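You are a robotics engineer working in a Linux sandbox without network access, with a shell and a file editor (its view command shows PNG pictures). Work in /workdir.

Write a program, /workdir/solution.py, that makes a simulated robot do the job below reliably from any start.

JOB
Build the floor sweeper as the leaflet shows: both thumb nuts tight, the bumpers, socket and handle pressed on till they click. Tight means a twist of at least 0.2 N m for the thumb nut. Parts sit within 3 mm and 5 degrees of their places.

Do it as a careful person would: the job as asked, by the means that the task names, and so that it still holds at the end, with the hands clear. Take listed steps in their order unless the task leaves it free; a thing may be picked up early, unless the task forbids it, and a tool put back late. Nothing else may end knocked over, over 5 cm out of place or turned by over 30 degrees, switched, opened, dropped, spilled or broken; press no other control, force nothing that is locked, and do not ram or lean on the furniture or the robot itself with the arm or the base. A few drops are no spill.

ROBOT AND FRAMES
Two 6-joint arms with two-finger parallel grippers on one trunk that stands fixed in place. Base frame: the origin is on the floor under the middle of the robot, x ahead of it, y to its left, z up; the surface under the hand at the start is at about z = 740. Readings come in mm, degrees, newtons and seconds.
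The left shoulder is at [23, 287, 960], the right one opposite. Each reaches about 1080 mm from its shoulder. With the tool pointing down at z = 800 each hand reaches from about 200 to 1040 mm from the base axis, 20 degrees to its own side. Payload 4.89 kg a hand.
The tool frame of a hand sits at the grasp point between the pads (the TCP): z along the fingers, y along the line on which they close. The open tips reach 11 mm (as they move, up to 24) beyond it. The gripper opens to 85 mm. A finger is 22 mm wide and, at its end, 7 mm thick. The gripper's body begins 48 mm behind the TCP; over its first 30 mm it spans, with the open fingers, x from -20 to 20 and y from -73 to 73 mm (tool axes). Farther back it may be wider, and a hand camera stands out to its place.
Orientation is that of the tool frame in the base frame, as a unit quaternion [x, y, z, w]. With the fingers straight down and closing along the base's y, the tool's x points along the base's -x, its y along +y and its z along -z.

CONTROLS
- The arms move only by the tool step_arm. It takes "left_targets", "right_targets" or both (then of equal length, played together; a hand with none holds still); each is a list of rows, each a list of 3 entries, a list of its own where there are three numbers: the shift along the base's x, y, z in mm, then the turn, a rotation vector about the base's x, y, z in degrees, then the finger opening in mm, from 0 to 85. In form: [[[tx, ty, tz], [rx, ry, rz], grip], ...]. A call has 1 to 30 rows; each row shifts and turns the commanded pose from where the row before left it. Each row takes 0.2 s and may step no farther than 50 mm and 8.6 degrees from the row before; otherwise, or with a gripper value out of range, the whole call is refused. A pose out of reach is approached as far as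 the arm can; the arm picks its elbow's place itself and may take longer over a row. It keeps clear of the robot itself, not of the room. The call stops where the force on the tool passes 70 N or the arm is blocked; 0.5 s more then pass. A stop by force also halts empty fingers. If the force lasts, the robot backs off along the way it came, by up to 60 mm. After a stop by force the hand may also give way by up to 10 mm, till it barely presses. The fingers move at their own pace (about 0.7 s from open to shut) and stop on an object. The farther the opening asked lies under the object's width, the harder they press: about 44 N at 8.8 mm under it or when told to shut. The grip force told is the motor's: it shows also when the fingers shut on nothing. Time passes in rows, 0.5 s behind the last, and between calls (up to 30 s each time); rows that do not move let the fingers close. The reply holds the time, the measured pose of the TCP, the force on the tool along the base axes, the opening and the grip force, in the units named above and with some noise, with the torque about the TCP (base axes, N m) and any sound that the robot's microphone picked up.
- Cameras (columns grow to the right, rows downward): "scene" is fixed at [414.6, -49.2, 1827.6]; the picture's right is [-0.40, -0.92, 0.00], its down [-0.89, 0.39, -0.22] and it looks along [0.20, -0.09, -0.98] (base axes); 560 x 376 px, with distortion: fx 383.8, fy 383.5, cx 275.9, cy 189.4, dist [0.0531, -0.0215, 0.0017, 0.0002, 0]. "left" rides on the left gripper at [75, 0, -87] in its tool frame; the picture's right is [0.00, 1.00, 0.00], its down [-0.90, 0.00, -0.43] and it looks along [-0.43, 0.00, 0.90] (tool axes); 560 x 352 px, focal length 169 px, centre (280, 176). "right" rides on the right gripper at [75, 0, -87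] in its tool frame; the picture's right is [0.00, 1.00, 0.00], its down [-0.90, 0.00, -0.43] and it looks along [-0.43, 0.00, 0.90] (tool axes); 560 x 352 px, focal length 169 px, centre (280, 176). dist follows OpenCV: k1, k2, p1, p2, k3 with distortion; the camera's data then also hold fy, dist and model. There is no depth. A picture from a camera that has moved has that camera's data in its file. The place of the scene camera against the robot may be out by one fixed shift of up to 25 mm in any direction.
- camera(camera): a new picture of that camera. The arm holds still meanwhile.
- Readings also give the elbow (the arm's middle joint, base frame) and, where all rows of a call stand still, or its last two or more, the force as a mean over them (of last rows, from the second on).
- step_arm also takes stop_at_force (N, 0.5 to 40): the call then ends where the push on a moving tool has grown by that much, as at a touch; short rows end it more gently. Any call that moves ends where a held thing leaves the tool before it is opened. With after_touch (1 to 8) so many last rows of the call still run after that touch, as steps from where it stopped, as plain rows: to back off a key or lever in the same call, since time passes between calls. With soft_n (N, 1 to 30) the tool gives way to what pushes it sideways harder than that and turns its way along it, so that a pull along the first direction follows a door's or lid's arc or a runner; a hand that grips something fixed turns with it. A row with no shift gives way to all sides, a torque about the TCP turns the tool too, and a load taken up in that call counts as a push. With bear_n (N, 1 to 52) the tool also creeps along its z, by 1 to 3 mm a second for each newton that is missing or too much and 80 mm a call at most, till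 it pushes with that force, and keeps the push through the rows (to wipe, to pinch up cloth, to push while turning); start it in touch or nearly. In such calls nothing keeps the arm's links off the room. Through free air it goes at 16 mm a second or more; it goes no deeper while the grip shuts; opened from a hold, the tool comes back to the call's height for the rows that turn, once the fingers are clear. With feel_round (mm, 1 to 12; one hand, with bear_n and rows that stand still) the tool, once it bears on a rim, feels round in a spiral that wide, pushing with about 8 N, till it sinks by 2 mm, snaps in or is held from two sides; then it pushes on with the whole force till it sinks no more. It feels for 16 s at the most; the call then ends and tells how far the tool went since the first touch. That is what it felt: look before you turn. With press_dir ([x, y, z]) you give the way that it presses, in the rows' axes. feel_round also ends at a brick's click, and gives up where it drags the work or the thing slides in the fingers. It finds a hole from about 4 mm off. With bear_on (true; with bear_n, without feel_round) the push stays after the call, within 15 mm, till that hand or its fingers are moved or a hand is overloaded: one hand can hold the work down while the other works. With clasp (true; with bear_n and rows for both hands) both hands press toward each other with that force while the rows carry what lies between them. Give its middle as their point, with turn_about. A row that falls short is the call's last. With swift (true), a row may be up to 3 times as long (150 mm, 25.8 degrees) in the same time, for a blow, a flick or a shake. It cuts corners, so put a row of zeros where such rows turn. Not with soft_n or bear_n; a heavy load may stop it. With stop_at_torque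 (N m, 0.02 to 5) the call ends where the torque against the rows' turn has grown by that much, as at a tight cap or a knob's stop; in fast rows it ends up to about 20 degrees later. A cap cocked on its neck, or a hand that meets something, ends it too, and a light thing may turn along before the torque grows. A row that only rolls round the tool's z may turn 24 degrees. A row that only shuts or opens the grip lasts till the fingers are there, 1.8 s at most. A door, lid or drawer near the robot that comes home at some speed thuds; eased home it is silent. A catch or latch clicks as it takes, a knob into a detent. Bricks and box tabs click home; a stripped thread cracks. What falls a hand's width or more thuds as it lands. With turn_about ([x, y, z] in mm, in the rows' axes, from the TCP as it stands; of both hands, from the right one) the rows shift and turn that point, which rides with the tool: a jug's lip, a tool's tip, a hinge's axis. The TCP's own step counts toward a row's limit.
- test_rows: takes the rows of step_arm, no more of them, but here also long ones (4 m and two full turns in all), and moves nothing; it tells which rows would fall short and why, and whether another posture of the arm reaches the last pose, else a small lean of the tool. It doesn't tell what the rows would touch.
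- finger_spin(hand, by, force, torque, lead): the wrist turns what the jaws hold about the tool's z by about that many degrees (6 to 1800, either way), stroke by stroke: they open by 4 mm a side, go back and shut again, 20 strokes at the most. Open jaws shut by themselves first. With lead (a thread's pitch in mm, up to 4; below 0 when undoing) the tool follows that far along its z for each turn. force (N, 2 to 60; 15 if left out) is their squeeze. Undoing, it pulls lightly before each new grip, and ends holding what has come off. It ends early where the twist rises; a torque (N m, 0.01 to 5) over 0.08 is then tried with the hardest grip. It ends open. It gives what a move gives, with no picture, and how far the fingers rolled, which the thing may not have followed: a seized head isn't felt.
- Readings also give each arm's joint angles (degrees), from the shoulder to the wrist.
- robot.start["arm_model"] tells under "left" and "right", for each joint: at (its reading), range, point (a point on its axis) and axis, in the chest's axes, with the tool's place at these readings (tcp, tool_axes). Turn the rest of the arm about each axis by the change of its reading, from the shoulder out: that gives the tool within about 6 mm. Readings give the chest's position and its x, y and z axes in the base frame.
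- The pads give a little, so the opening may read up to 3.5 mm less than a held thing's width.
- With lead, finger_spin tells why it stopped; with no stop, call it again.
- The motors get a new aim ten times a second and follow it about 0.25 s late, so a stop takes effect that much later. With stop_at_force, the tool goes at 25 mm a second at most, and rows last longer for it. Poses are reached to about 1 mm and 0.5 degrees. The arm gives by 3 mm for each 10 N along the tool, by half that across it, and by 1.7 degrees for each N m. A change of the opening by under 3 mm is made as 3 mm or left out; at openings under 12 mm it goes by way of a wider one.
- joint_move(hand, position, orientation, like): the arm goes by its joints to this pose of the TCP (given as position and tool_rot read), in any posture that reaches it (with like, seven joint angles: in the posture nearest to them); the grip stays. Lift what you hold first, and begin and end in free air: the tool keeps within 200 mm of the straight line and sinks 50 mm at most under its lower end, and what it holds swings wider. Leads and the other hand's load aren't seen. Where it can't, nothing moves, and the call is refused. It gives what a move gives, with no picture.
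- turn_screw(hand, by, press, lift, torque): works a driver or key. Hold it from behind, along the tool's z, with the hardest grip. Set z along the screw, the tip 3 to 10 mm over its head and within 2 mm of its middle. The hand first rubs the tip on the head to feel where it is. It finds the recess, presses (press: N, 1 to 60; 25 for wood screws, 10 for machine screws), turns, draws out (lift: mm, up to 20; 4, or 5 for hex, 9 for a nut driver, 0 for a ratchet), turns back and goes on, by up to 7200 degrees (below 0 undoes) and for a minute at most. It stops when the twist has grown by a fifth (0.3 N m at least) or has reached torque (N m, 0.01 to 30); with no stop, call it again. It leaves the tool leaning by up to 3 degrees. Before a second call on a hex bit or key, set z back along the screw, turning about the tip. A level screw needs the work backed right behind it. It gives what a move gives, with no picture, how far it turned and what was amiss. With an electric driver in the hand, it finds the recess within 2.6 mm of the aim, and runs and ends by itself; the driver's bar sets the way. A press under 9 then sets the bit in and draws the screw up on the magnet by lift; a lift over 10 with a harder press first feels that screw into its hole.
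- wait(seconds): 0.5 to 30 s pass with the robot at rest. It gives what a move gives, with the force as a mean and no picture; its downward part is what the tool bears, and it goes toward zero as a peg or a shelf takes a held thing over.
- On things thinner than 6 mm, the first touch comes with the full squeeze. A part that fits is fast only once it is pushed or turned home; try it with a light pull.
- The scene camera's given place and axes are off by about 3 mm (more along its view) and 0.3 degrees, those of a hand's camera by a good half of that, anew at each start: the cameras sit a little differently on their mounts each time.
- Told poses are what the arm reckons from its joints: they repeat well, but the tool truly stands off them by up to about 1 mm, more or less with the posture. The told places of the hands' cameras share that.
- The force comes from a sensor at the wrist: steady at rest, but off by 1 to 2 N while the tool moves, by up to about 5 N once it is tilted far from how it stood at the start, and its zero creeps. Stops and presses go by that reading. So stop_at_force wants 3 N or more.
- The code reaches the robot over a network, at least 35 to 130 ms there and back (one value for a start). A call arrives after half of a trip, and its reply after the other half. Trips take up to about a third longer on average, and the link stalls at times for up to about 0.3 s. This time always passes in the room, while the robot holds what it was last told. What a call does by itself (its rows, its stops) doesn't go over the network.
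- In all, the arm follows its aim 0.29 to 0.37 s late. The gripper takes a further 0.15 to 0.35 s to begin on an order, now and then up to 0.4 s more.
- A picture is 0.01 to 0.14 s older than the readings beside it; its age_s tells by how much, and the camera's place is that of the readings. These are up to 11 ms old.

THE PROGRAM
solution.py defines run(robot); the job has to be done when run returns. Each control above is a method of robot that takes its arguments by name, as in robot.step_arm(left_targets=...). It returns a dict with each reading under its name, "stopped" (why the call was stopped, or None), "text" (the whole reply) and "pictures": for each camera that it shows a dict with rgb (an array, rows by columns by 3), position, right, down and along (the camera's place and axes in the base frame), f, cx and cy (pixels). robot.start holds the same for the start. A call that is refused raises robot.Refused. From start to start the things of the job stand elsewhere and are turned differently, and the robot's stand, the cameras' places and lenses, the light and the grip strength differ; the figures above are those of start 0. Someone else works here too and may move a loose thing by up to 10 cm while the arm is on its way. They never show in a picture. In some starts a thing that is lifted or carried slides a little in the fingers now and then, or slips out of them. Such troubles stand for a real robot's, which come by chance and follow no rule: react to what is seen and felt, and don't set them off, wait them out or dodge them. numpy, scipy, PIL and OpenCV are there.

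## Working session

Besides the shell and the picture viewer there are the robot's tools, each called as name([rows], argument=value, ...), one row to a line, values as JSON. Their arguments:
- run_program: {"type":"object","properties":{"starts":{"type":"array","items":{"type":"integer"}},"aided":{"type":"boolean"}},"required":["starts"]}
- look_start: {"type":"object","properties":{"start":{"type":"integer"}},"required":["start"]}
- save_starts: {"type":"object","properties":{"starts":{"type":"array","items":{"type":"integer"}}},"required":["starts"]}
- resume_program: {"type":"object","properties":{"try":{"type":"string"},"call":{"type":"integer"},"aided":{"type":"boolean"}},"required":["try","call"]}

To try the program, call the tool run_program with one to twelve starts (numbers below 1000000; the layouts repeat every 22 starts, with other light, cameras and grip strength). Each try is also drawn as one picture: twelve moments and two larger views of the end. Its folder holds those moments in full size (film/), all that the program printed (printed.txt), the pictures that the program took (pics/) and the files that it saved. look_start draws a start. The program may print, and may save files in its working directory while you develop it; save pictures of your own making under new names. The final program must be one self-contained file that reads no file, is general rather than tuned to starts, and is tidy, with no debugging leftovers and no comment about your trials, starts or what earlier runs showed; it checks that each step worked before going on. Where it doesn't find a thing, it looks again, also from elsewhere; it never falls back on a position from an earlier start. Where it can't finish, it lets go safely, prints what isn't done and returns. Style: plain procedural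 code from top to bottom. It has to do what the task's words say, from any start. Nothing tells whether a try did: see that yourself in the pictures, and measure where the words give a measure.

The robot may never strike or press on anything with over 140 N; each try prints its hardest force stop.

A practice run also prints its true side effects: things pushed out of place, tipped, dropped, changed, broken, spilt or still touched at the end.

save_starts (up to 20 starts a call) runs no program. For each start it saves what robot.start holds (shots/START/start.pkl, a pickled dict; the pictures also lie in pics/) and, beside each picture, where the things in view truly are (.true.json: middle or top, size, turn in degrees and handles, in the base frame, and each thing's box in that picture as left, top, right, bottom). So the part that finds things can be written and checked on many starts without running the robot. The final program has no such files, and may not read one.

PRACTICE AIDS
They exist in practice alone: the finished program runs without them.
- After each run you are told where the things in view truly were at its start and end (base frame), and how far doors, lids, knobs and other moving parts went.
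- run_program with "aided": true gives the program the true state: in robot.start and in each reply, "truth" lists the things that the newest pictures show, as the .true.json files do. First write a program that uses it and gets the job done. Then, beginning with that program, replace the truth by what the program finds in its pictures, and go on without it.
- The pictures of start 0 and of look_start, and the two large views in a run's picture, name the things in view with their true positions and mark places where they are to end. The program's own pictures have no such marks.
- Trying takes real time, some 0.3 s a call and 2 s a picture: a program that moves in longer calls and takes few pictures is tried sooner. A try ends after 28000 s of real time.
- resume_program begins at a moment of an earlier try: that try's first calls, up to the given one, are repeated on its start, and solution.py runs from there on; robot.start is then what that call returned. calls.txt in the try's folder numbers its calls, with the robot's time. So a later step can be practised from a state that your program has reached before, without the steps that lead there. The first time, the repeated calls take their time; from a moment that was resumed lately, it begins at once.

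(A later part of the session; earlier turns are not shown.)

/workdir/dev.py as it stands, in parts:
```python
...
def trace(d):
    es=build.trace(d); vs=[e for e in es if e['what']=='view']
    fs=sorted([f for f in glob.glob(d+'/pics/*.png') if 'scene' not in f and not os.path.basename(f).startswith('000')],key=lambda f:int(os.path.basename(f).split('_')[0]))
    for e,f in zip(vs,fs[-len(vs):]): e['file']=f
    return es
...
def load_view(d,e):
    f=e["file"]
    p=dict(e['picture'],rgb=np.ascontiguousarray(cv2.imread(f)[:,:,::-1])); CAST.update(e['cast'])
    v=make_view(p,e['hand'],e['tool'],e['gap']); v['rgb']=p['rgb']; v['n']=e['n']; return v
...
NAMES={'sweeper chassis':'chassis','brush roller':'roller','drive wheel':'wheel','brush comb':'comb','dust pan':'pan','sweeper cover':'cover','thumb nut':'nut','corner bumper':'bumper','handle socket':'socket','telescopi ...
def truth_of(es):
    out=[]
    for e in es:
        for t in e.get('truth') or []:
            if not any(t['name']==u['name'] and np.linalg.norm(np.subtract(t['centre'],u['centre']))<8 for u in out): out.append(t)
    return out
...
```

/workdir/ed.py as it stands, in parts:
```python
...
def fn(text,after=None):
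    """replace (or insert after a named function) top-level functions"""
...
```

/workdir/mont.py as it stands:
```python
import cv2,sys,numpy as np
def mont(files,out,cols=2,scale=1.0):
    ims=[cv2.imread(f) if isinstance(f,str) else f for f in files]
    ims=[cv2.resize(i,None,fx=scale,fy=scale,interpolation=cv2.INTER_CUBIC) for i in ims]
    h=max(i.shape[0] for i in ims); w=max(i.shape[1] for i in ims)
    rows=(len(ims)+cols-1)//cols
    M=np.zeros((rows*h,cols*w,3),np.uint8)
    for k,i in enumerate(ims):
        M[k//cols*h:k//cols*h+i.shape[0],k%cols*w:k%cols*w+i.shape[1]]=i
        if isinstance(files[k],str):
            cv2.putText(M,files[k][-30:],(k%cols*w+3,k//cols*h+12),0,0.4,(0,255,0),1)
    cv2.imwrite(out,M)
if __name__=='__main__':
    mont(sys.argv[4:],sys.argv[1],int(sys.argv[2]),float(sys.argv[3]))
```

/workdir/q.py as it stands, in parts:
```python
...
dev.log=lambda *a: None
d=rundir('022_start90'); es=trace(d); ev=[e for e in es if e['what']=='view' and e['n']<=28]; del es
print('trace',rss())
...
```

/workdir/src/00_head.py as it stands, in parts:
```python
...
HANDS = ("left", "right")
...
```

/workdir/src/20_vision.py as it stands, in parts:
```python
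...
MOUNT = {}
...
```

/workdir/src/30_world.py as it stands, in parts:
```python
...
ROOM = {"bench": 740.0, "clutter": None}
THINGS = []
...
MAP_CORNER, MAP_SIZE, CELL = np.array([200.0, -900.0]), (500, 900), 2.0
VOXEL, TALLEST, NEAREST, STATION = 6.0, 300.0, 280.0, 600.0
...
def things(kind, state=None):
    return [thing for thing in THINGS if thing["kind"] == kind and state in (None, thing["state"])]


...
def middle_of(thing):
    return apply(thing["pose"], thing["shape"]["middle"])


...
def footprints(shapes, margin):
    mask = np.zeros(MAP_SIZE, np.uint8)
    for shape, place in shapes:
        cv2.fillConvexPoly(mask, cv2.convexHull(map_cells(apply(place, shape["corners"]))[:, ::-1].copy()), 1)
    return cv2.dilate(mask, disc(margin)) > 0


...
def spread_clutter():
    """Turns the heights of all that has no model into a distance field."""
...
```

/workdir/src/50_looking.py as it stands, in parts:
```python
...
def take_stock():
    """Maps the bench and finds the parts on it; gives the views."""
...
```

```bash
cd /workdir && cat > /tmp/p.py <<'E'
import sys; sys.path.insert(0,'/workdir')
from ed import *
fn('''def spread_clutter():
    """Turns the heights of all that has no model into a distance field."""
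    step, levels = round(VOXEL / CELL), np.arange(0, 2 * TALLEST, VOXEL, np.float32)[:, None, None]
    parts = [(thing["shape"], thing["pose"]) for thing in THINGS if thing["state"] != "fixed"]
    ROOM["height"][footprints(parts, 18) & ROOM["station"]] = 0
    tops = ndimage.maximum_filter(ROOM["height"], step)[::step, ::step]
    across = np.array([np.float32(ndimage.distance_transform_edt(tops <= level) * VOXEL) ** 2 for level in levels])
    ROOM["clutter"] = np.dstack([np.sqrt(np.min(across + (levels - level) ** 2, axis=0)) - VOXEL / 2
                                 for level in levels])
''')
E
python3 /tmp/p.py; cat > t24.py <<'E'
"""t24.py runs: redo the survey offline, compare with the truth"""
from dev import *
import dev,multiprocessing as mp,resource
dev.log=lambda *a: None
def one(d):
    es=build.trace(d); ev=[e for e in es if e['what']=='view' and e['n']<=28 and e['tool'][2,3]>1050]; T=truth_of([e for e in es if e['what']=='view' and e['n']<=26]); del es
    for e in ev: e['file']=glob.glob(d+'/pics/%03d_%s.png'%(e['n'],e['hand']))[0]
    for h in HANDS: MOUNT[h]=np.eye(4)
    vs=[load_view(d,e) for e in ev]; k=sum(not e['things'] for e in ev)
    dev.survey_views=lambda: vs[:k]; dev.flanking_views=lambda: vs[k:]
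    t0=time.process_time(); take_stock(); out=[]; used=set()
    for t in T:
        k=NAMES.get(t['name'])
        if k:
            c=sorted((np.linalg.norm(middle_of(h)-t['centre']),id(h)) for h in things(k))
            if not c or c[0][0]>12: out.append('miss %s %s'%(k,np.round(t['centre'])))
            else: used.add(c[0][1])
    out+=['false %s %s'%(h['kind'],middle_of(h).round()) for h in THINGS if h['state']!='fixed' and id(h) not in used and h['kind']!='handle']
    return '%s %d %s %.0fs %dMB'%(d[5:],len(THINGS),out,time.process_time()-t0,resource.getrusage(0).ru_maxrss/1024)
if __name__=='__main__':
    with mp.Pool(2,maxtasksperchild=1) as P:
        for o in P.imap(one,[d for p in sys.argv[1:] for d in sorted(glob.glob('runs/'+p))]): print(' '.join(o.split()),flush=True)
E
timeout 570 python3 t24.py '020*' '022*' 2>&1 | tail -30
```

```text
multiprocessing.pool.RemoteTraceback: 
"""
Traceback (most recent call last):
  File "/workdir/t24.py", line 7, in one
    for e in ev: e['file']=glob.glob(d+'/pics/%03d_%s.png'%(e['n'],e['hand']))[0]
                           ~~~~~~~~~~~~~~~~~~~~~~~~~~~~~~~~~~~~~~~~~~~~~~~~~~~^^^
IndexError: list index out of range
"""

The above exception was the direct cause of the following exception:

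Traceback (most recent call last):
  File "/workdir/t24.py", line 22, in <module>
    for o in P.imap(one,[d for p in sys.argv[1:] for d in sorted(glob.glob('runs/'+p))]): print(' '.join(o.split()),flush=True)
             ~~~~~~^^^^^^^^^^^^^^^^^^^^^^^^^^^^^^^^^^^^^^^^^^^^^^^^^^^^^^^^^^^^^^^^^^^^^
IndexError: list index out of range
```

```bash
cd /workdir && ls && cat t24.py && cat dev.py && cat build.py && wc -l src/*.py
```

```text
build.py
dev.py
devhook.py
e1.py
e10.py
e2.py
e3.py
e4.py
e5.py
e6.py
e7.py
e8.py
e9.py
ed.py
flt.py
geo0.py
lg
lib0.py
mont.py
mount0.pkl
p.out
pics
pl.py
pv.py
q.py
runs
shapefit.py
shots
sm.py
solution.py
src
start0
t1.py
t10.py
t11.py
t12.py
t13.py
t14.py
t15.py
t16.py
t17.py
t18.py
t19.py
t2.py
t20.py
t21.py
t22.py
t23.py
t24.py
t3.py
t4.py
t5.py
t6.py
t7.py
t8.py
t9.py
v
w22.pkl
zm.py
"""t24.py runs: redo the survey offline, compare with the truth"""
from dev import *
import dev,multiprocessing as mp,resource
dev.log=lambda *a: None
def one(d):
    es=build.trace(d); ev=[e for e in es if e['what']=='view' and e['n']<=28 and e['tool'][2,3]>1050]; T=truth_of([e for e in es if e['what']=='view' and e['n']<=26]); del es
    for e in ev: e['file']=glob.glob(d+'/pics/%03d_%s.png'%(e['n'],e['hand']))[0]
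    for h in HANDS: MOUNT[h]=np.eye(4)
    vs=[load_view(d,e) for e in ev]; k=sum(not e['things'] for e in ev)
    dev.survey_views=lambda: vs[:k]; dev.flanking_views=lambda: vs[k:]
    t0=time.process_time(); take_stock(); out=[]; used=set()
    for t in T:
        k=NAMES.get(t['name'])
        if k:
            c=sorted((np.linalg.norm(middle_of(h)-t['centre']),id(h)) for h in things(k))
            if not c or c[0][0]>12: out.append('miss %s %s'%(k,np.round(t['centre'])))
            else: used.add(c[0][1])
    out+=['false %s %s'%(h['kind'],middle_of(h).round()) for h in THINGS if h['state']!='fixed' and id(h) not in used and h['kind']!='handle']
    return '%s %d %s %.0fs %dMB'%(d[5:],len(THINGS),out,time.process_time()-t0,resource.getrusage(0).ru_maxrss/1024)
if __name__=='__main__':
    with mp.Pool(2,maxtasksperchild=1) as P:
        for o in P.imap(one,[d for p in sys.argv[1:] for d in sorted(glob.glob('runs/'+p))]): print(' '.join(o.split()),flush=True)
import os
os.environ["OPENBLAS_NUM_THREADS"]="1"
import glob,pickle,cv2,numpy as np,sys,time,json
from mont import mont
np.set_printoptions(precision=2,suppress=True,linewidth=200)
for f in sorted(glob.glob('/workdir/src/*.py')): exec(compile(open(f).read(),f,'exec'))
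for h in HANDS: MOUNT[h]=np.eye(4)
def L(f): return pickle.load(open(f,'rb'))
def V0(f,hand):
    d=L(f); v=make_view(d,hand,pose(*d['tool']),d['gap']); v['rgb']=d['rgb']; return v
PAL=np.array([[60,110,160],[0,0,0],[255,255,255],[0,0,0],[0,255,255],[255,0,0],[0,0,255],[0,200,0],[0,0,0],[0,0,0]],'f')
def classimg(v): return np.clip(v['paint']@PAL,0,255).astype('u1')
def bgrof(v): return np.ascontiguousarray(np.clip(v['image'][:,:,::-1]*125,0,255).astype('u1'))
def overlay(v,shape,place,others=(),size=460,margin=12,reach=2,wide=1):
    px=project(v,apply(place,shape['corners']))
    lo=np.clip(px.min(0)-margin,0,[540,330]);hi=np.clip(px.max(0)+margin,lo+10,[560,352]); lo=lo.astype(int);hi=hi.astype(int)
    s=min(size*wide/(hi-lo)[0],size/(hi-lo)[1])
    im=cv2.resize(bgrof(v)[lo[1]:hi[1],lo[0]:hi[0]],None,fx=s,fy=s,interpolation=cv2.INTER_CUBIC)
    pts,n,found,w=find_edges(v,shape,place,others,reach)
    p=project(v,apply(place,pts))
    for a,b,t in zip(p,found,w):
        ok=t>.25 and np.linalg.norm(a-b)<.8
        cv2.circle(im,tuple((((a-lo+.5)*s-.5)*8).astype(int)),8,(0,255,0) if ok else (0,0,255),-1,cv2.LINE_AA,3)
    return im
def log(*a): print(*a)
def planimg(views,h=10):
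    im=np.dstack([mosaic(views,[v['image'][...,k] for v in views],h) for k in(2,1,0)]); im=np.clip(im*125,0,255).astype('u1')
    if 'height' in ROOM:
        H=ROOM['height']
        im[...,2]=np.where(H>0,np.clip(110+H/2.3,0,255),im[...,2]); im[...,1]=np.where(H>0,im[...,1]//2,im[...,1])
    if 'station' in ROOM: im[...,0]=np.where(~ROOM['station'],220,im[...,0])
    S=1.3; im=cv2.resize(im,None,fx=S,fy=S)
    for t in THINGS:
        for c,_ in t['shape']['solids']:
            p=((apply(t['pose'],c)[:,:2]-MAP_CORNER)/CELL+.5)*S-.5
            cv2.polylines(im,[cv2.convexHull((p[:,::-1]*8).astype(np.int32))],True,{'nut':(255,0,255),'bumper':(255,255,0)}.get(t['kind'],(0,255,0)),1,cv2.LINE_8,3)
    return np.ascontiguousarray(im[::-1,::-1][20:-50,130:-100])
def mark(*a): pass
def _state(*a): pass
import build
def trace(d):
    es=build.trace(d); vs=[e for e in es if e['what']=='view']
    fs=sorted([f for f in glob.glob(d+'/pics/*.png') if 'scene' not in f and not os.path.basename(f).startswith('000')],key=lambda f:int(os.path.basename(f).split('_')[0]))
    for e,f in zip(vs,fs[-len(vs):]): e['file']=f
    return es
def rundir(r): return glob.glob('/workdir/runs/'+r+'*')[0] if not os.path.isdir('/workdir/runs/'+r) else '/workdir/runs/'+r
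def load_view(d,e):
    f=e["file"]
    p=dict(e['picture'],rgb=np.ascontiguousarray(cv2.imread(f)[:,:,::-1])); CAST.update(e['cast'])
    v=make_view(p,e['hand'],e['tool'],e['gap']); v['rgb']=p['rgb']; v['n']=e['n']; return v
def set_world(e):
    THINGS[:]=[dict(t,shape=SHAPES[t['kind']]) for t in e['things']]; MOUNT.update(e['mount'])
NAMES={'sweeper chassis':'chassis','brush roller':'roller','drive wheel':'wheel','brush comb':'comb','dust pan':'pan','sweeper cover':'cover','thumb nut':'nut','corner bumper':'bumper','handle socket':'socket','telescopic handle':'handle'}
def truth_of(es):
    out=[]
    for e in es:
        for t in e.get('truth') or []:
            if not any(t['name']==u['name'] and np.linalg.norm(np.subtract(t['centre'],u['centre']))<8 for u in out): out.append(t)
    return out
def restore(r,n=None):
    st=[e for e in build.trace(rundir(r)) if e['what']=='state' and n in (None,e['n'])][-1]
    THINGS[:]=[dict(t,shape=SHAPES[t['kind']]) for t in st['things']]; MOUNT.update(st['mount']); CAST.update(st['cast'])
    for k,v in st['room'].items(): ROOM[k]=np.unpackbits(v[0])[:v[1][0]*v[1][1]].reshape(v[1])>0 if isinstance(v,tuple) else v
    spread_clutter()
    for h in HANDS: ARMS[h].update(st['arms'][h])
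"""build.py final | dev [extra.py] [run_dir call]"""
import sys,glob,re,pickle,base64,zlib,ast
src=''.join(open(f).read() for f in sorted(glob.glob('/workdir/src/*.py'))).rstrip()+'\n'
def trace(d):
    f=open(d+'/trace.pkl','rb'); out=[]
    while True:
        try: out.append(pickle.load(f))
        except Exception: return out
def strip(src):
    lines=src.split('\n'); drop=set()
    for n in ast.walk(ast.parse(src)):
        if isinstance(n,ast.Expr) and isinstance(n.value,ast.Call) and getattr(n.value.func,'id','') in('log','mark','_state'):
            drop|=set(range(n.lineno-1,n.end_lineno))
    return '\n'.join(l for i,l in enumerate(lines) if i not in drop)
if __name__=='__main__':
    a=sys.argv[1:]
    if a[0]=='final': src=strip(src)
    else:
        src='import os\nos.environ["OPENBLAS_NUM_THREADS"]="1"\n'+src+open('/workdir/devhook.py').read()
        if len(a)>2:
            st=[e for e in trace(glob.glob('/workdir/runs/'+a[2]+'*')[0]) if e['what']=='state' and e['n']==int(a[3])][-1]
            src+='\nimport base64,zlib\n_ST=_pk.loads(zlib.decompress(base64.b64decode(%r)))\n'%base64.b64encode(zlib.compress(pickle.dumps(st)))
        if len(a)>1: src+='\n'+open(a[1]).read()
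    compile(src,'s','exec'); open('/workdir/solution.py','w').write(src); print(len(src.split('\n')),'lines')
    80 src/00_head.py
    72 src/10_solids.py
   106 src/15_parts.py
   326 src/20_vision.py
   326 src/30_world.py
   334 src/40_arms.py
   293 src/50_looking.py
   192 src/60_planning.py
   131 src/70_handling.py
   256 src/80_building.py
    68 src/90_job.py
  2184 total
```

```bash
cd /workdir && python3 - <<'E'
s=open('t24.py').read()
s=s.replace("es=build.trace(d);","es=trace(d);").replace("    for e in ev: e['file']=glob.glob(d+'/pics/%03d_%s.png'%(e['n'],e['hand']))[0]\n","")
open('t24.py','w').write(s)
E
timeout 560 python3 t24.py '020*' '022_start9[02]'
```

```text
020_start55 20 [] 48s 392MB
020_start56 20 [] 49s 389MB
020_start57 20 [] 48s 417MB
020_start59 20 [] 45s 400MB
020_start60 20 [] 46s 354MB
020_start61 20 [] 47s 358MB
020_start62 20 [] 47s 388MB
020_start63 20 [] 49s 349MB
020_start64 20 [] 49s 367MB
020_start66 20 [] 48s 383MB
020_start74 20 [] 50s 359MB
020_start87 20 [] 52s 424MB
022_start90 20 [] 47s 376MB
022_start92 20 [] 48s 391MB
```

```bash
cd /workdir && cat src/00_head.py src/90_job.py src/80_building.py src/70_handling.py; cat devhook.py
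```

```text
"""Builds the floor sweeper in the order of its leaflet.

Lengths are in mm and angles in degrees. A pose is a 4 x 4 matrix in the base frame.
Every part has a solid model. The models are fitted to the pictures of the hand cameras,
on the bench and again in the fingers, and the same models keep the hands clear of things.
"""
import functools
import itertools

import cv2
import numpy as np
from scipy import ndimage
from scipy.spatial import ConvexHull
from scipy.spatial.transform import Rotation

HANDS = ("left", "right")
X, Y, Z = np.eye(3)
RANDOM = np.random.default_rng(1)


# ---------------------------------------------------------------- poses

def unit(v):
    return v / (np.linalg.norm(v, axis=-1, keepdims=True) + 1e-12)


def turn(vector):
    return cv2.Rodrigues(np.radians(np.asarray(vector, float)))[0]


def turn_of(rotation):
    return Rotation.from_matrix(rotation).as_rotvec(degrees=True)


def turn_onto(a, b):
    """The smallest rotation that takes direction a to direction b."""
    axis = np.cross(a, b)
    if np.linalg.norm(axis) < 1e-6:
        axis = np.cross(a, X if abs(a[0]) < 0.9 else Y)
    return turn(unit(axis) * angle(a, b))


def angle(a, b):
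    return float(np.degrees(np.arccos(np.clip(unit(a) @ unit(b), -1, 1))))


def pose(place=(0, 0, 0), rotation=None):
    result = np.eye(4)
    result[:3, 3] = place
    if rotation is not None:
        result[:3, :3] = rotation
    return result


def inverse(p):
    return np.linalg.inv(p)


def apply(p, points):
    return np.asarray(points, float) @ p[:3, :3].T + p[:3, 3]


def shifted(p, by):
    return pose(p[:3, 3] + by, p[:3, :3])


def apart(a, b):
    """Distance and angle between two poses."""
    cosine = (np.sum(a[:3, :3] * b[:3, :3]) - 1) / 2
    return float(np.linalg.norm(a[:3, 3] - b[:3, 3])), float(np.degrees(np.arccos(np.clip(cosine, -1, 1))))


def heading(v):
    return float(np.degrees(np.arctan2(v[1], v[0])))


def levelled(p, height):
    return pose([*p[:2, 3], height], turn(Z * heading(p[:3, 0])))


# ---------------------------------------------------------------- the job

def add_part(kind):
    """Builds in one part, or goes on with one that is in the fingers or already in its seat."""
    hand = next((hand for hand in HANDS if ARMS[hand]["held"]), None)
    thing = ARMS[hand]["held"] if hand else locate(kind)
    seat = free_seat(thing)
    if hand or not lies_in(thing, seat):
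        hand, seat, lowest = fetch(hand, thing, seat)
        bring_over(hand, seat)
        lower_in(hand, seat, lowest)
    else:
        hand = nearest_hand(middle_of(thing))
        thing["tries"] += 1
    thing.update(pose=base_of(kind) @ seat, state="built")
    try:
        (tighten if kind == "nut" else press_home if kind in FASTENED else check_seated)(hand, thing)
    except SETBACKS:
        thing.update(state="loose", astray=True)
        raise


def withdraw():
    """Takes both hands out of whatever they were at, and out of postures that no way leads from."""
    for hand in HANDS * 2:
        arm = ARMS[hand]
        if not arm["held"] and arm["gap"] > arm["grip"] + 2:
            set_fingers(hand, arm["gap"] + 8)
        if clearance(hand, arm["tool"][None], arm["gap"], laden=True)[0] < 12:
            goal = shifted(arm["aim"], Z * 30) if arm["held"] else backed(arm["aim"], 40)
            goals = jostled(np.tile(goal, (300, 1, 1)), goal, np.linspace(0, 25, 300)[:, None])
            feel(hand, goals[np.argmax(posture(hand, goals)[0] > 3)], 15)


def clear_hands():
    """Lays down what is still held and takes the hands away."""
    withdraw()
    for hand in sorted(HANDS, key=lambda hand: bool(ARMS[hand]["held"])):
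        if ARMS[hand]["held"]:
            put_down(hand)
        park(hand)


def persevere(name, action, tries):
    """Does something, and tries again after a setback; tells whether it worked."""
    for attempt in range(tries):
        try:
            if attempt:
                withdraw()
            action()
            return True
        except SETBACKS as trouble:
            print(f"{name}: {trouble}")
            log("TROUBLE", name, trouble if type(trouble) is RuntimeError else _tb.format_exc())
    return False


def run(robot):
    connect(robot)
    left = [kind for kind, seats in SEATS.items() for _ in seats]
    if persevere("looking round", lambda: calibrate(take_stock()), 3):
        _state("stock")
        while left and persevere(left[0], functools.partial(add_part, left[0]), 10):
            _state(left[0])
            ROBOT["clicked"] = False
            del left[0]
    persevere("clearing the hands", clear_hands, 3)
    print(f"Not built in: {', '.join(left)}." if left else "The sweeper is built.")
# ---------------------------------------------------------------- putting a part in its seat

LYING = turn(Y * 90)
SEATS = {"roller": [pose((0, 0, 19.3), LYING)],
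         "wheel": [pose((x, y, 19.3), LYING) for x in (-84, 84) for y in (-40, 40)],
         "comb": [pose((0, y, 25)) for y in (-25, 25)],
         "pan": [pose((0, y, 7)) for y in (-50.3, 50.3)],
         "cover": [pose((0, 0, WALL_TOP))],
         "nut": [pose((x, 0, 50.1)) for x in (-STUD_X, STUD_X)],
         "bumper": [pose((x, PIN_Y, 17)) for x in (-PIN_X, PIN_X)],
         "socket": [pose((0, 0, 39.4))],
         "handle": [pose((0, 0, 40))]}


def base_of(kind):
    """The pose of the part that takes a part of this kind."""
    return things("cover" if kind in ("socket", "handle") else "chassis")[0]["pose"]


def free_seat(thing):
    """The nearest seat for a part that is still free."""
    kind, base = thing["kind"], base_of(thing["kind"])
    free = [seat for seat in SEATS[kind]
            if all(apart(base @ seat, built["pose"])[0] > 20 for built in things(kind, "built"))]
    return min(free, key=lambda seat: apart(base @ seat, thing["pose"])[0])


def lies_in(thing, seat):
    """Whether a part lies in a seat, ready to be fastened if it is of that kind."""
    kind = thing["kind"]
    goal = base_of(kind) @ seat
    off = thing["pose"][:3, 3] - goal[:3, 3]
    lean = angle(thing["pose"][:3, 2], goal[:3, 2])
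    lean = min(lean, 180 - lean) if kind in REVERSIBLE else lean
    if kind in FASTENED:
        return np.hypot(*off[:2]) < 4 and off[2] < FITS[kind][0] - 4 and lean < 15
    return np.linalg.norm(off) < 2.5 and lean < 4 and thing["tries"] % 2 == 0


def fetch(hand, thing, seat):
    """Gets a part into a hand that can seat it; gives that hand, the part's seat and the tool's lowest height."""
    base = base_of(thing["kind"])
    if hand is None:
        hand = pick_up(thing, base @ seat)
    else:
        park(other(hand))
        over_bare_bench(hand)
        ARMS[hand]["merit"] = 0.0
        check_hold(hand, snap(hand))
        thing["tries"] += 1
        if thing["kind"] != "handle" and not (ARMS[hand]["merit"] and thing["tries"] % 4):
            put_down(hand)
            raise RuntimeError(f"the {thing['kind']} has to be taken anew")
    for _ in range(3):
        arm = ARMS[hand]
        cost, place, rise = plan_placing(hand, thing, arm["hold"], arm["width"], base @ seat)
        log("placing", hand, cost, rise)
        if cost < np.inf:
            return hand, inverse(base) @ place, (place @ inverse(arm["hold"]))[2, 3] + rise
        hand = hand_over(hand, base @ seat)
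    raise RuntimeError(f"the {thing['kind']} can't be held in a way that suits its seat")


def over_seat(hand, seat, height=0):
    """The tool pose in which the held part is that high over its seat."""
    arm = ARMS[hand]
    return shifted(base_of(arm["held"]["kind"]) @ seat @ inverse(arm["hold"]), Z * height)


def height_over(hand, seat):
    thing = ARMS[hand]["held"]
    return thing["pose"][2, 3] - (base_of(thing["kind"]) @ seat)[2, 3]


def bring_over(hand, seat):
    """Carries a part to a little above its seat, by way of a look straight down at that seat."""
    kind = ARMS[hand]["held"]["kind"]
    height = FITS[kind][0] + 35
    park(other(hand))
    goal = over_seat(hand, seat, height)
    aside = shifted(goal, Z * 15 - goal[:3, 0] * [1, 1, 0] * (120 if kind == "cover" else 45))
    if clearance(hand, aside[None], ARMS[hand]["gap"], laden=True)[0] > 12 and travel(hand, aside):
        views = [snap(hand)]
    else:
        views = look_at(hand, apply(sweeper()["pose"], sweeper()["shape"]["skin"][:60]))
    for view in views:
        check_hold(hand, view)
    if not follow_sweeper(views):
        refind_sweeper(hand)
    require(travel(hand, over_seat(hand, seat, height - 10)), f"no way leads to the seat of the {kind}")


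def way_in(kind, seat, rise):
    """The poses by which a part enters its seat. A comb, whose slots have no lead at their ends, goes in slanting."""
    if kind != "comb":
        return [shifted(seat, Z * (FITS[kind][0] + 3)), shifted(seat, Z * (rise or -1.5))]
    slanting = [seat @ pose(at, turn(Y * 3.5)) for at in ((-1.5, 0, 22), (-1.5, 0, 10.5), (2.5, 0, 10.5))]
    return slanting + [seat @ pose((1.5, 0, min(rise, 8)))]


def tries_round(kind, tool):
    """Where to try for the way in: round the aim, then along the pads, as the part may have slid that way."""
    count, scatter = (20, 1.6) if kind == "handle" else (3, 0.9)
    along = unit(np.cross(tool[:3, 1], Z))
    return ([turn(Z * 137 * k) @ X * scatter * np.sqrt(k) for k in range(count)]
            + [along * side * far for far in (2, 3.5, 5) for side in (1, -1)])


def lower_in(hand, seat, lowest):
    """Lowers a held part into its seat, feeling for the way in, and lets go of it there."""
    kind = ARMS[hand]["held"]["kind"]
    entry = FITS[kind][0]
    ROBOT["clicked"] = False
    feel(hand, over_seat(hand, seat, entry + 6), 5)
    for aside in tries_round(kind, ARMS[hand]["tool"]):
        view = snap(hand)
        check_hold(hand, view, thorough=False)
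        follow_sweeper([view])
        rise = np.clip(round(lowest - over_seat(hand, seat)[2, 3]), 0, FITS[kind][1])
        enough = entry - (6 if kind == "nut" else 4.5) if kind in FASTENED else min(rise + 3, 10)
        first, *rest = (shifted(over_seat(hand, stage), aside) for stage in way_in(kind, seat, rise))
        settle(hand, first)
        for stage in rest:
            if not feel(hand, stage, 6, 3) and ARMS[hand]["tool"][2, 3] > stage[2, 3] + 2:
                break
        log("lowered", kind, aside[:2], offset_of(inverse(base_of(kind)) @ ARMS[hand]["held"]["pose"], seat), rise, ARMS[hand]["force"])
        if kind in FASTENED and kind != "handle" and height_over(hand, seat) > enough:
            bear_down(hand, 8, feel_round=3)
            log("felt round", height_over(hand, seat))
        strayed = np.linalg.norm(ARMS[hand]["tool"][:2, 3] - rest[-1][:2, 3]) > 5.5
        if (height_over(hand, seat) <= enough and not strayed) or (kind in FASTENED and ROBOT["clicked"]):
            let_go(hand, 8 if kind in FASTENED else 5)
            glide(hand, [backed(ARMS[hand]["aim"], 45 if kind == "handle" else 35)])
            return
        lift(hand, max(3, entry + 6 - height_over(hand, seat)))
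    raise RuntimeError(f"the {kind} does not go into its seat")


# ---------------------------------------------------------------- checking and fastening

TIGHT = 0.3
PITCH = 1.0


def top_of(thing):
    return np.append(middle_of(thing)[:2], apply(thing["pose"], thing["shape"]["corners"])[:, 2].max())


def upright_tools(hand, spot, leans):
    """Tool poses whose shut tips touch a spot from above, the handiest first."""
    yaws = heading(sweeper()["pose"][:3, 0]) + np.arange(0, 360, 30)
    tools = np.array([pose(spot + Z * 11 * abs(np.sin(np.radians(lean))), turn(Z * yaw) @ turn(Y * lean) @ DOWN)
                      for yaw in yaws for lean in leans]) @ pose(-Z * tip_of(0))
    costs = 3 * pose_cost(hand, tools) + np.abs(roll_of(hand, tools) - roll_of(hand, ARMS[hand]["tool"][None])) / 200
    return tools[np.argsort(costs + np.tile(np.abs(leans), len(yaws)) / 10)[:np.sum(costs < np.inf)]]


def touch(hand, thing, spot, sweep=()):
    """Sets the shut fingers on a spot on a part, clear of the other hand's sweep; gives how much too high it lies."""
    tools = upright_tools(hand, spot, range(-45, 46, 15))
    for there in sweep:
        tools = tools[room_between(hand, tools, 0, there, 45) > 10] if len(tools) else tools
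    free = (tool for tool in tools if clearance(hand, tool[None], 0, [thing], fine=True)[0] > 0.4)
    for tool in itertools.islice(free, 3):
        if travel(hand, shifted(tool, Z * 18), 0):
            if ARMS[hand]["gap"] > 1:
                set_fingers(hand, 0)
            feel(hand, shifted(tool, -Z * 6), 4, 2.5)
            log("touch", thing["kind"], ARMS[hand]["tool"][2, 3] - tool[2, 3], tool[:3, 2])
            return ARMS[hand]["tool"][2, 3] - tool[2, 3]
    raise RuntimeError(f"no way leads to the top of the {thing['kind']}")


def check_seated(hand, thing):
    """Feels whether a part is down in its place; a comb at both ends, since it can lie aslant."""
    for along in (-45, 45) if thing["kind"] == "comb" else [0]:
        proud = touch(hand, thing, top_of(thing) + along * thing["pose"][:3, 0])
        lift(hand, 22)
        require(abs(proud) < 2.2, f"the {thing['kind']} does not sit in its place")


def share_work(hand, spot):
    """The hand that is to work at a spot, if possible this one, and where the other one can hold the cover down."""
    cover = sweeper()["pose"]
    end = -55 * np.sign(apply(inverse(cover), spot)[0])
    rests = apply(cover, [(end, y, COVER_TOP) for y in (-45, 45)])
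    for worker in (hand, other(hand)):
        aside = (spot[1] - rests[:, 1]) * ARMS[worker]["side"]
        if aside.max() > 0:
            break
    park(other(worker))
    return worker, rests[np.argmax(aside + np.linalg.norm(rests - spot, axis=1))]


def hold_down(hand, rest, sweep=()):
    require(abs(touch(hand, sweeper(), rest, sweep)) < 4, "the cover does not lie where it should")
    bear_down(hand, 25, bear_on=True)


def spin(hand, degrees):
    """Turns a nut stroke by stroke; tells whether it met the twist of a tight one."""
    reply = take_readings(call("finger_spin", hand=hand, by=degrees, torque=TIGHT, lead=PITCH * float(np.sign(degrees))))
    ARMS[hand].update(grip=ARMS[hand]["gap"], aim=ARMS[hand]["tool"])
    return "torque asked" in reply["text"]


def tighten(hand, thing):
    """Screws a nut down its stud while the other hand keeps the sweeper from turning along."""
    hand, rest = share_work(hand, top_of(thing))
    tools = upright_tools(hand, top_of(thing) - Z * 9, [0])
    tool = next((tool for tool in tools[:4] if travel(hand, shifted(tool, Z * 25), 42)), None)
    require(tool is not None, "no way leads to the nut")
    hold_down(other(hand), rest, [tool @ pose(rotation=turn(Z * yaw)) for yaw in range(0, 360, 20)])
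    follow_sweeper([snap(hand)])
    tool = pose([*top_of(thing)[:2], tool[2, 3]], tool[:3, :3])
    require(feel(hand, tool, 6), "the fingers met something on the way to the nut")
    settle(hand, tool)
    set_fingers(hand, 0)
    require(abs(ARMS[hand]["gap"] - 26) < 3, "the fingers did not shut on the nut")
    if thing["tries"] > 2:
        spin(hand, -400)
        glide(hand, [tool])
        set_fingers(hand, 0)
    bear_down(hand, 5)
    for _ in range(5):
        tight = spin(hand, 1080)
        if tight:
            break
        glide(hand, [tool])
    for each in (hand, other(hand)):
        lift(each, 30)
    require(tight, "the nut does not get tight")
    check_seated(hand, thing)


def press_home(hand, thing):
    """Presses on a part, harder and harder, till it clicks. The ears overhang, so a bumper needs both hands."""
    both = thing["kind"] == "bumper"
    if both:
        hand, rest = share_work(hand, top_of(thing))
    proud = touch(hand, thing, top_of(thing))
    require(-3 < proud < FITS[thing["kind"]][0] - 3, f"the {thing['kind']} does not stand in its seat")
    home = ARMS[hand]["tool"][2, 3] - proud
    if both:
        hold_down(other(hand), rest)
    for force in (15, 28, 40, 52):
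        bear_down(hand, force)
        if ROBOT["clicked"]:
            break
    proud = ARMS[hand]["tool"][2, 3] - home
    log("pressed", thing["kind"], force, proud, ROBOT["clicked"])
    for each in (hand, other(hand))[:1 + both]:
        lift(each, 45)
    require(abs(proud) < (3 if ROBOT["clicked"] else 0.6), f"the {thing['kind']} does not click home")


# ---------------------------------------------------------------- handling

def take(hand, thing, grasp, width):
    """From the stand-off: looks once more, moves in and shuts the fingers on a part."""
    arm, view = ARMS[hand], snap(hand)
    twin = ARMS[other(hand)]
    others = bodies(thing) + [(fingers_model(round(twin["gap"])), twin["tool"])]
    place, merit = fit_and_rate([view], [paint_table(view, others[-1:])], thing["shape"], thing["pose"],
                                (0.7, 0.7, 0.4, 0.6, 0.6, 0.6), others, (3, 2, 1.5))
    log("take", thing["kind"], offset_of(place, thing["pose"]), merit)
    mark("take", [view], thing["kind"], place)
    if merit < (FAR_FIT if twin["held"] or thing["tries"] > 1 else GOOD_FIT):
        require(twin["held"], f"the {thing['kind']} is not where it was")
        place = thing["pose"]
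    goal = place @ grasp
    glide(hand, [backed(goal, 32)])
    if feel(hand, goal, 6):
        settle(hand, goal)
    require(apart(arm["tool"], goal)[0] < 2.5, f"the fingers met something on the way to the {thing['kind']}")
    set_fingers(hand, 0)
    if abs(arm["gap"] - width + 1) > 4:
        set_fingers(hand, width + 14)
        raise RuntimeError(f"the fingers did not shut on the {thing['kind']} as planned")
    miss = offset_of(inverse(goal) @ arm["tool"], np.eye(4)) * [1, 0, 1, 0, 1, 0]
    arm.update(held=thing, width=width, merit=0.0)
    arm["hold"] = inverse(squared(thing["kind"], grasp, width) @ nudged(np.eye(4), miss))


def let_go(hand, play=5):
    arm = ARMS[hand]
    arm["held"] = None
    set_fingers(hand, arm["width"] + play)


def draw_out(thing):
    """Draws a hemmed-in part into the open with the finger tips; tells whether there was a way to."""
    plan = plan_drag(thing)
    if plan is None:
        return False
    hand, tool, shift = plan
    park(other(hand))
    if not travel(hand, shifted(tool, Z * 35), 0):
        return False
    set_fingers(hand, 0)
    feel(hand, tool, 3, 2.5)
    start = ARMS[hand]["tool"]
    log("drag touch", start[2, 3] - tool[2, 3], ARMS[hand]["force"])
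    feel(hand, shifted(ARMS[hand]["aim"], shift), 9)
    thing.update(pose=shifted(thing["pose"], (ARMS[hand]["tool"] - start)[:3, 3] * [1, 1, 0]), astray=True)
    lift(hand, tool[2, 3] + 35 - start[2, 3])
    return True


def pick_up(thing, seat):
    """Lifts a part off the bench; gives the hand that holds it."""
    kind = thing["kind"]
    thing.update(tries=thing["tries"] + 1, astray=False)
    plan = plan_pick(thing, seat, 0)
    if plan is None:
        require(thing["tries"] % 3 == 0 or not draw_out(thing), f"the {kind} had to be drawn into the open first")
        plan = plan_pick(thing, seat, 2)
    require(plan, f"the fingers can't get at the {kind}")
    hand, grasp, width, opening = plan
    park(other(hand))
    require(travel(hand, backed(thing["pose"] @ grasp, STAND_OFF), opening), f"no way leads to the {kind}")
    take(hand, thing, grasp, width)
    lift(hand, 30)
    check_hold(hand, snap(hand))
    return hand


def free_spots(margin):
    """Points of the bench in reach of both hands, those with much room round them first."""
    return map_points(0)[::10, ::10].reshape(-1, 3)[np.argsort(-spot_merits(margin)[::10, ::10], axis=None)]


def over_bare_bench(hand):
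    """Carries a part to a little above a free spot, the tool leaning as it does or, failing that, less."""
    arm = ARMS[hand]
    shape = arm["held"]["shape"]
    spots = free_spots(shape["radius"] + 50)[:40]
    for righting in (0, 0.5, 1):
        tool = pose(rotation=turn(righting * turn_of(turn_onto(arm["tool"][:3, 2], -Z)))) @ arm["tool"]
        corners = apply(tool @ arm["hold"], shape["corners"])
        foot = inverse(pose([*corners.mean(axis=0)[:2], corners[:, 2].min() - 35])) @ tool
        goals = (pose(spot, turn(Z * yaw)) @ foot for spot in spots for yaw in (0, 45, -45, 90, -90, 180))
        roomy = (goal for goal in goals if clearance(hand, goal[None], arm["gap"], laden=True)[0] > 20
                 and arm_room(hand, shifted(goal, -Z * 35)[None])[0] > 10)
        if any(travel(hand, goal) for goal in itertools.islice(roomy, 3)):
            return
    raise RuntimeError("no way leads to a free spot")


def hand_over(giver, seat):
    """Passes a part to the other hand, so that it is held in a way that suits its seat."""
    taker, arm = other(giver), ARMS[giver]
    thing = arm["held"]
    _, width, grasp = plan_handover(thing["kind"], arm["hold"], arm["width"], placing_costs(taker, thing, seat))
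    if grasp is None:
        put_down(giver)
        raise RuntimeError(f"the {thing['kind']} has to be taken anew")
    for attempt, spot in enumerate(np.repeat(free_spots(60)[:50], 6, axis=0)):
        tool = meeting_pose(giver, arm["hold"] @ grasp, spot + Z * RANDOM.uniform(70, 90 + 2 * attempt))
        tool = nudged(tool, RANDOM.normal(size=6) * min(attempt, 20))
        way = np.array([backed(tool @ arm["hold"] @ grasp, back) for back in (0, STAND_OFF)])
        about = jostled(np.tile(way, (15, 1, 1)), way[0], 3 - attempt / 100)
        if (clearance(giver, np.array([tool, backed(tool, STAND_OFF)]), arm["width"], laden=True, alone=True).min() > 20
                and clearance(taker, way, width + 14, alone=True).min() > 20 and posture(taker, about)[0].min() > 0
                and room_between(taker, way, width + 4, tool, arm["width"]).min() > 0):
            break
    else:
        raise RuntimeError("the hands have no room to meet")
    log("handover", attempt, tool[:3, 3], tool[:3, 2], way[0][:3, 2])
    require(travel(giver, tool), "no way leads to where the hands meet")
    check_hold(giver, snap(giver))
    require(travel(taker, backed(thing["pose"] @ grasp, STAND_OFF), width + 12), "no way leads to where the hands meet")
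    take(taker, thing, grasp, width)
    let_go(giver, 10)
    glide(giver, [backed(arm["aim"], STAND_OFF)])
    check_hold(taker, snap(taker))
    return taker


def put_down(hand):
    """Lays a held part on a free spot of the bench."""
    over_bare_bench(hand)
    feel(hand, shifted(ARMS[hand]["aim"], -Z * 45), 4)
    let_go(hand, 14)
    glide(hand, [backed(ARMS[hand]["aim"], STAND_OFF)])



# ================================================================ DEV
import pickle as _pk, time as _tm, traceback as _tb
np.set_printoptions(precision=2, suppress=True, linewidth=250)
_D = {"n": 0, "clock": 0, "t0": _tm.time()}
_LOG = open("log.txt", "w")
_TR = open("trace.pkl", "wb")
def _fmt(a):
    if isinstance(a, (float, np.floating)): return "%.2f" % a
    if isinstance(a, (list, tuple)): return "(" + " ".join(map(_fmt, a)) + ")"
    return str(a)
def log(*a):
    _LOG.write("[%d %.0fs] " % (_D["n"], _D["clock"]) + " ".join(map(_fmt, a)) + "\n"); _LOG.flush()
def _world():
    return [{k: v for k, v in t.items() if k not in ("shape", "views")} for t in THINGS]
def _dump(**k):
    _pk.dump(k, _TR); _TR.flush()
def _state(tag):
    _dump(what="state", tag=tag, n=_D["n"], things=_world(), mount=dict(MOUNT), cast=dict(CAST),
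          room={k: (np.packbits(v), v.shape) if isinstance(v, np.ndarray) and v.dtype == bool else v for k, v in ROOM.items() if k != "clutter"},
          arms={h: {k: v for k, v in a.items() if k != "held"} for h, a in ARMS.items()})
    log("STATE", tag)
def _restore(st):
    THINGS[:] = [dict(t, shape=SHAPES[t["kind"]]) for t in st["things"]]
    MOUNT.update(st["mount"]); CAST.update(st["cast"])
    for k, v in st["room"].items():
        ROOM[k] = np.unpackbits(v[0])[:v[1][0] * v[1][1]].reshape(v[1]) > 0 if isinstance(v, tuple) else v
    if "height" in ROOM: spread_clutter()
    for h in HANDS: ARMS[h].update(st["arms"][h])
class _Link:
    def __init__(s, r): s.r = r; s.start = r.start; s.Refused = r.Refused
    def __getattr__(s, name):
        def f(**k):
            _D["n"] += 1
            r = getattr(s.r, name)(**k)
            _D["clock"] = r.get("clock", _D["clock"]); _D["last"] = r
            if r.get("truth"): _D["truth"] = r["truth"]
            if name != "camera":
                h = k.get("hand") or ("left" if "left_targets" in k else "right")
                rows = k.get(h + "_targets", [])
                opt = {a: b for a, b in k.items() if not a.endswith("targets")}
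                log("   .", name[:4], h, len(rows), rows[-1][2] if rows else "", opt or "", "p", r.get(h + "_position"), "F", r.get(h + "_force"), "T", r.get(h + "_wrist_torque"),
                    "gap", r.get(h + "_finger_gap"), r.get(h + "_finger_force"),
                    " | ".join(l[:260] for l in r["text"].split("\n") if not l.startswith(("left", "right", "clock", "chest"))).replace("the force on the tool changed by as much as was asked; the commanded pose now lies on the row's line, as far along as", "TOUCH"))
            return r
        return f
_mv = make_view
def make_view(picture, hand, tool, gap):
    v = _mv(picture, hand, tool, gap); v["n"] = _D["n"]
    _dump(what="view", n=_D["n"], hand=hand, tool=tool, gap=gap, picture={k: x for k, x in picture.items() if k != "rgb"}, things=_world(), mount=dict(MOUNT), cast=dict(CAST), truth=_D.get("truth"))
    log("   . view", hand)
    return v
def mark(tag, views, kind, place):
    _dump(what="fit", tag=tag, n=_D["n"], views=[v["n"] for v in views], kind=kind, place=place, things=_world(), mount=dict(MOUNT))
_run = globals().get("run")
def run(robot):
    try:
        (globals().get("devrun") or _run)(_Link(robot))
    except Exception:
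        log(_tb.format_exc()); print(_tb.format_exc()[-700:])
    _state("end")
    print("calls", _D["n"], "clock", _D["clock"], "real", round(_tm.time() - _D["t0"]), "cpu", round(_tm.process_time()))
```

```bash
cd /workdir && python3 build.py dev
```

```text
2249 lines
```

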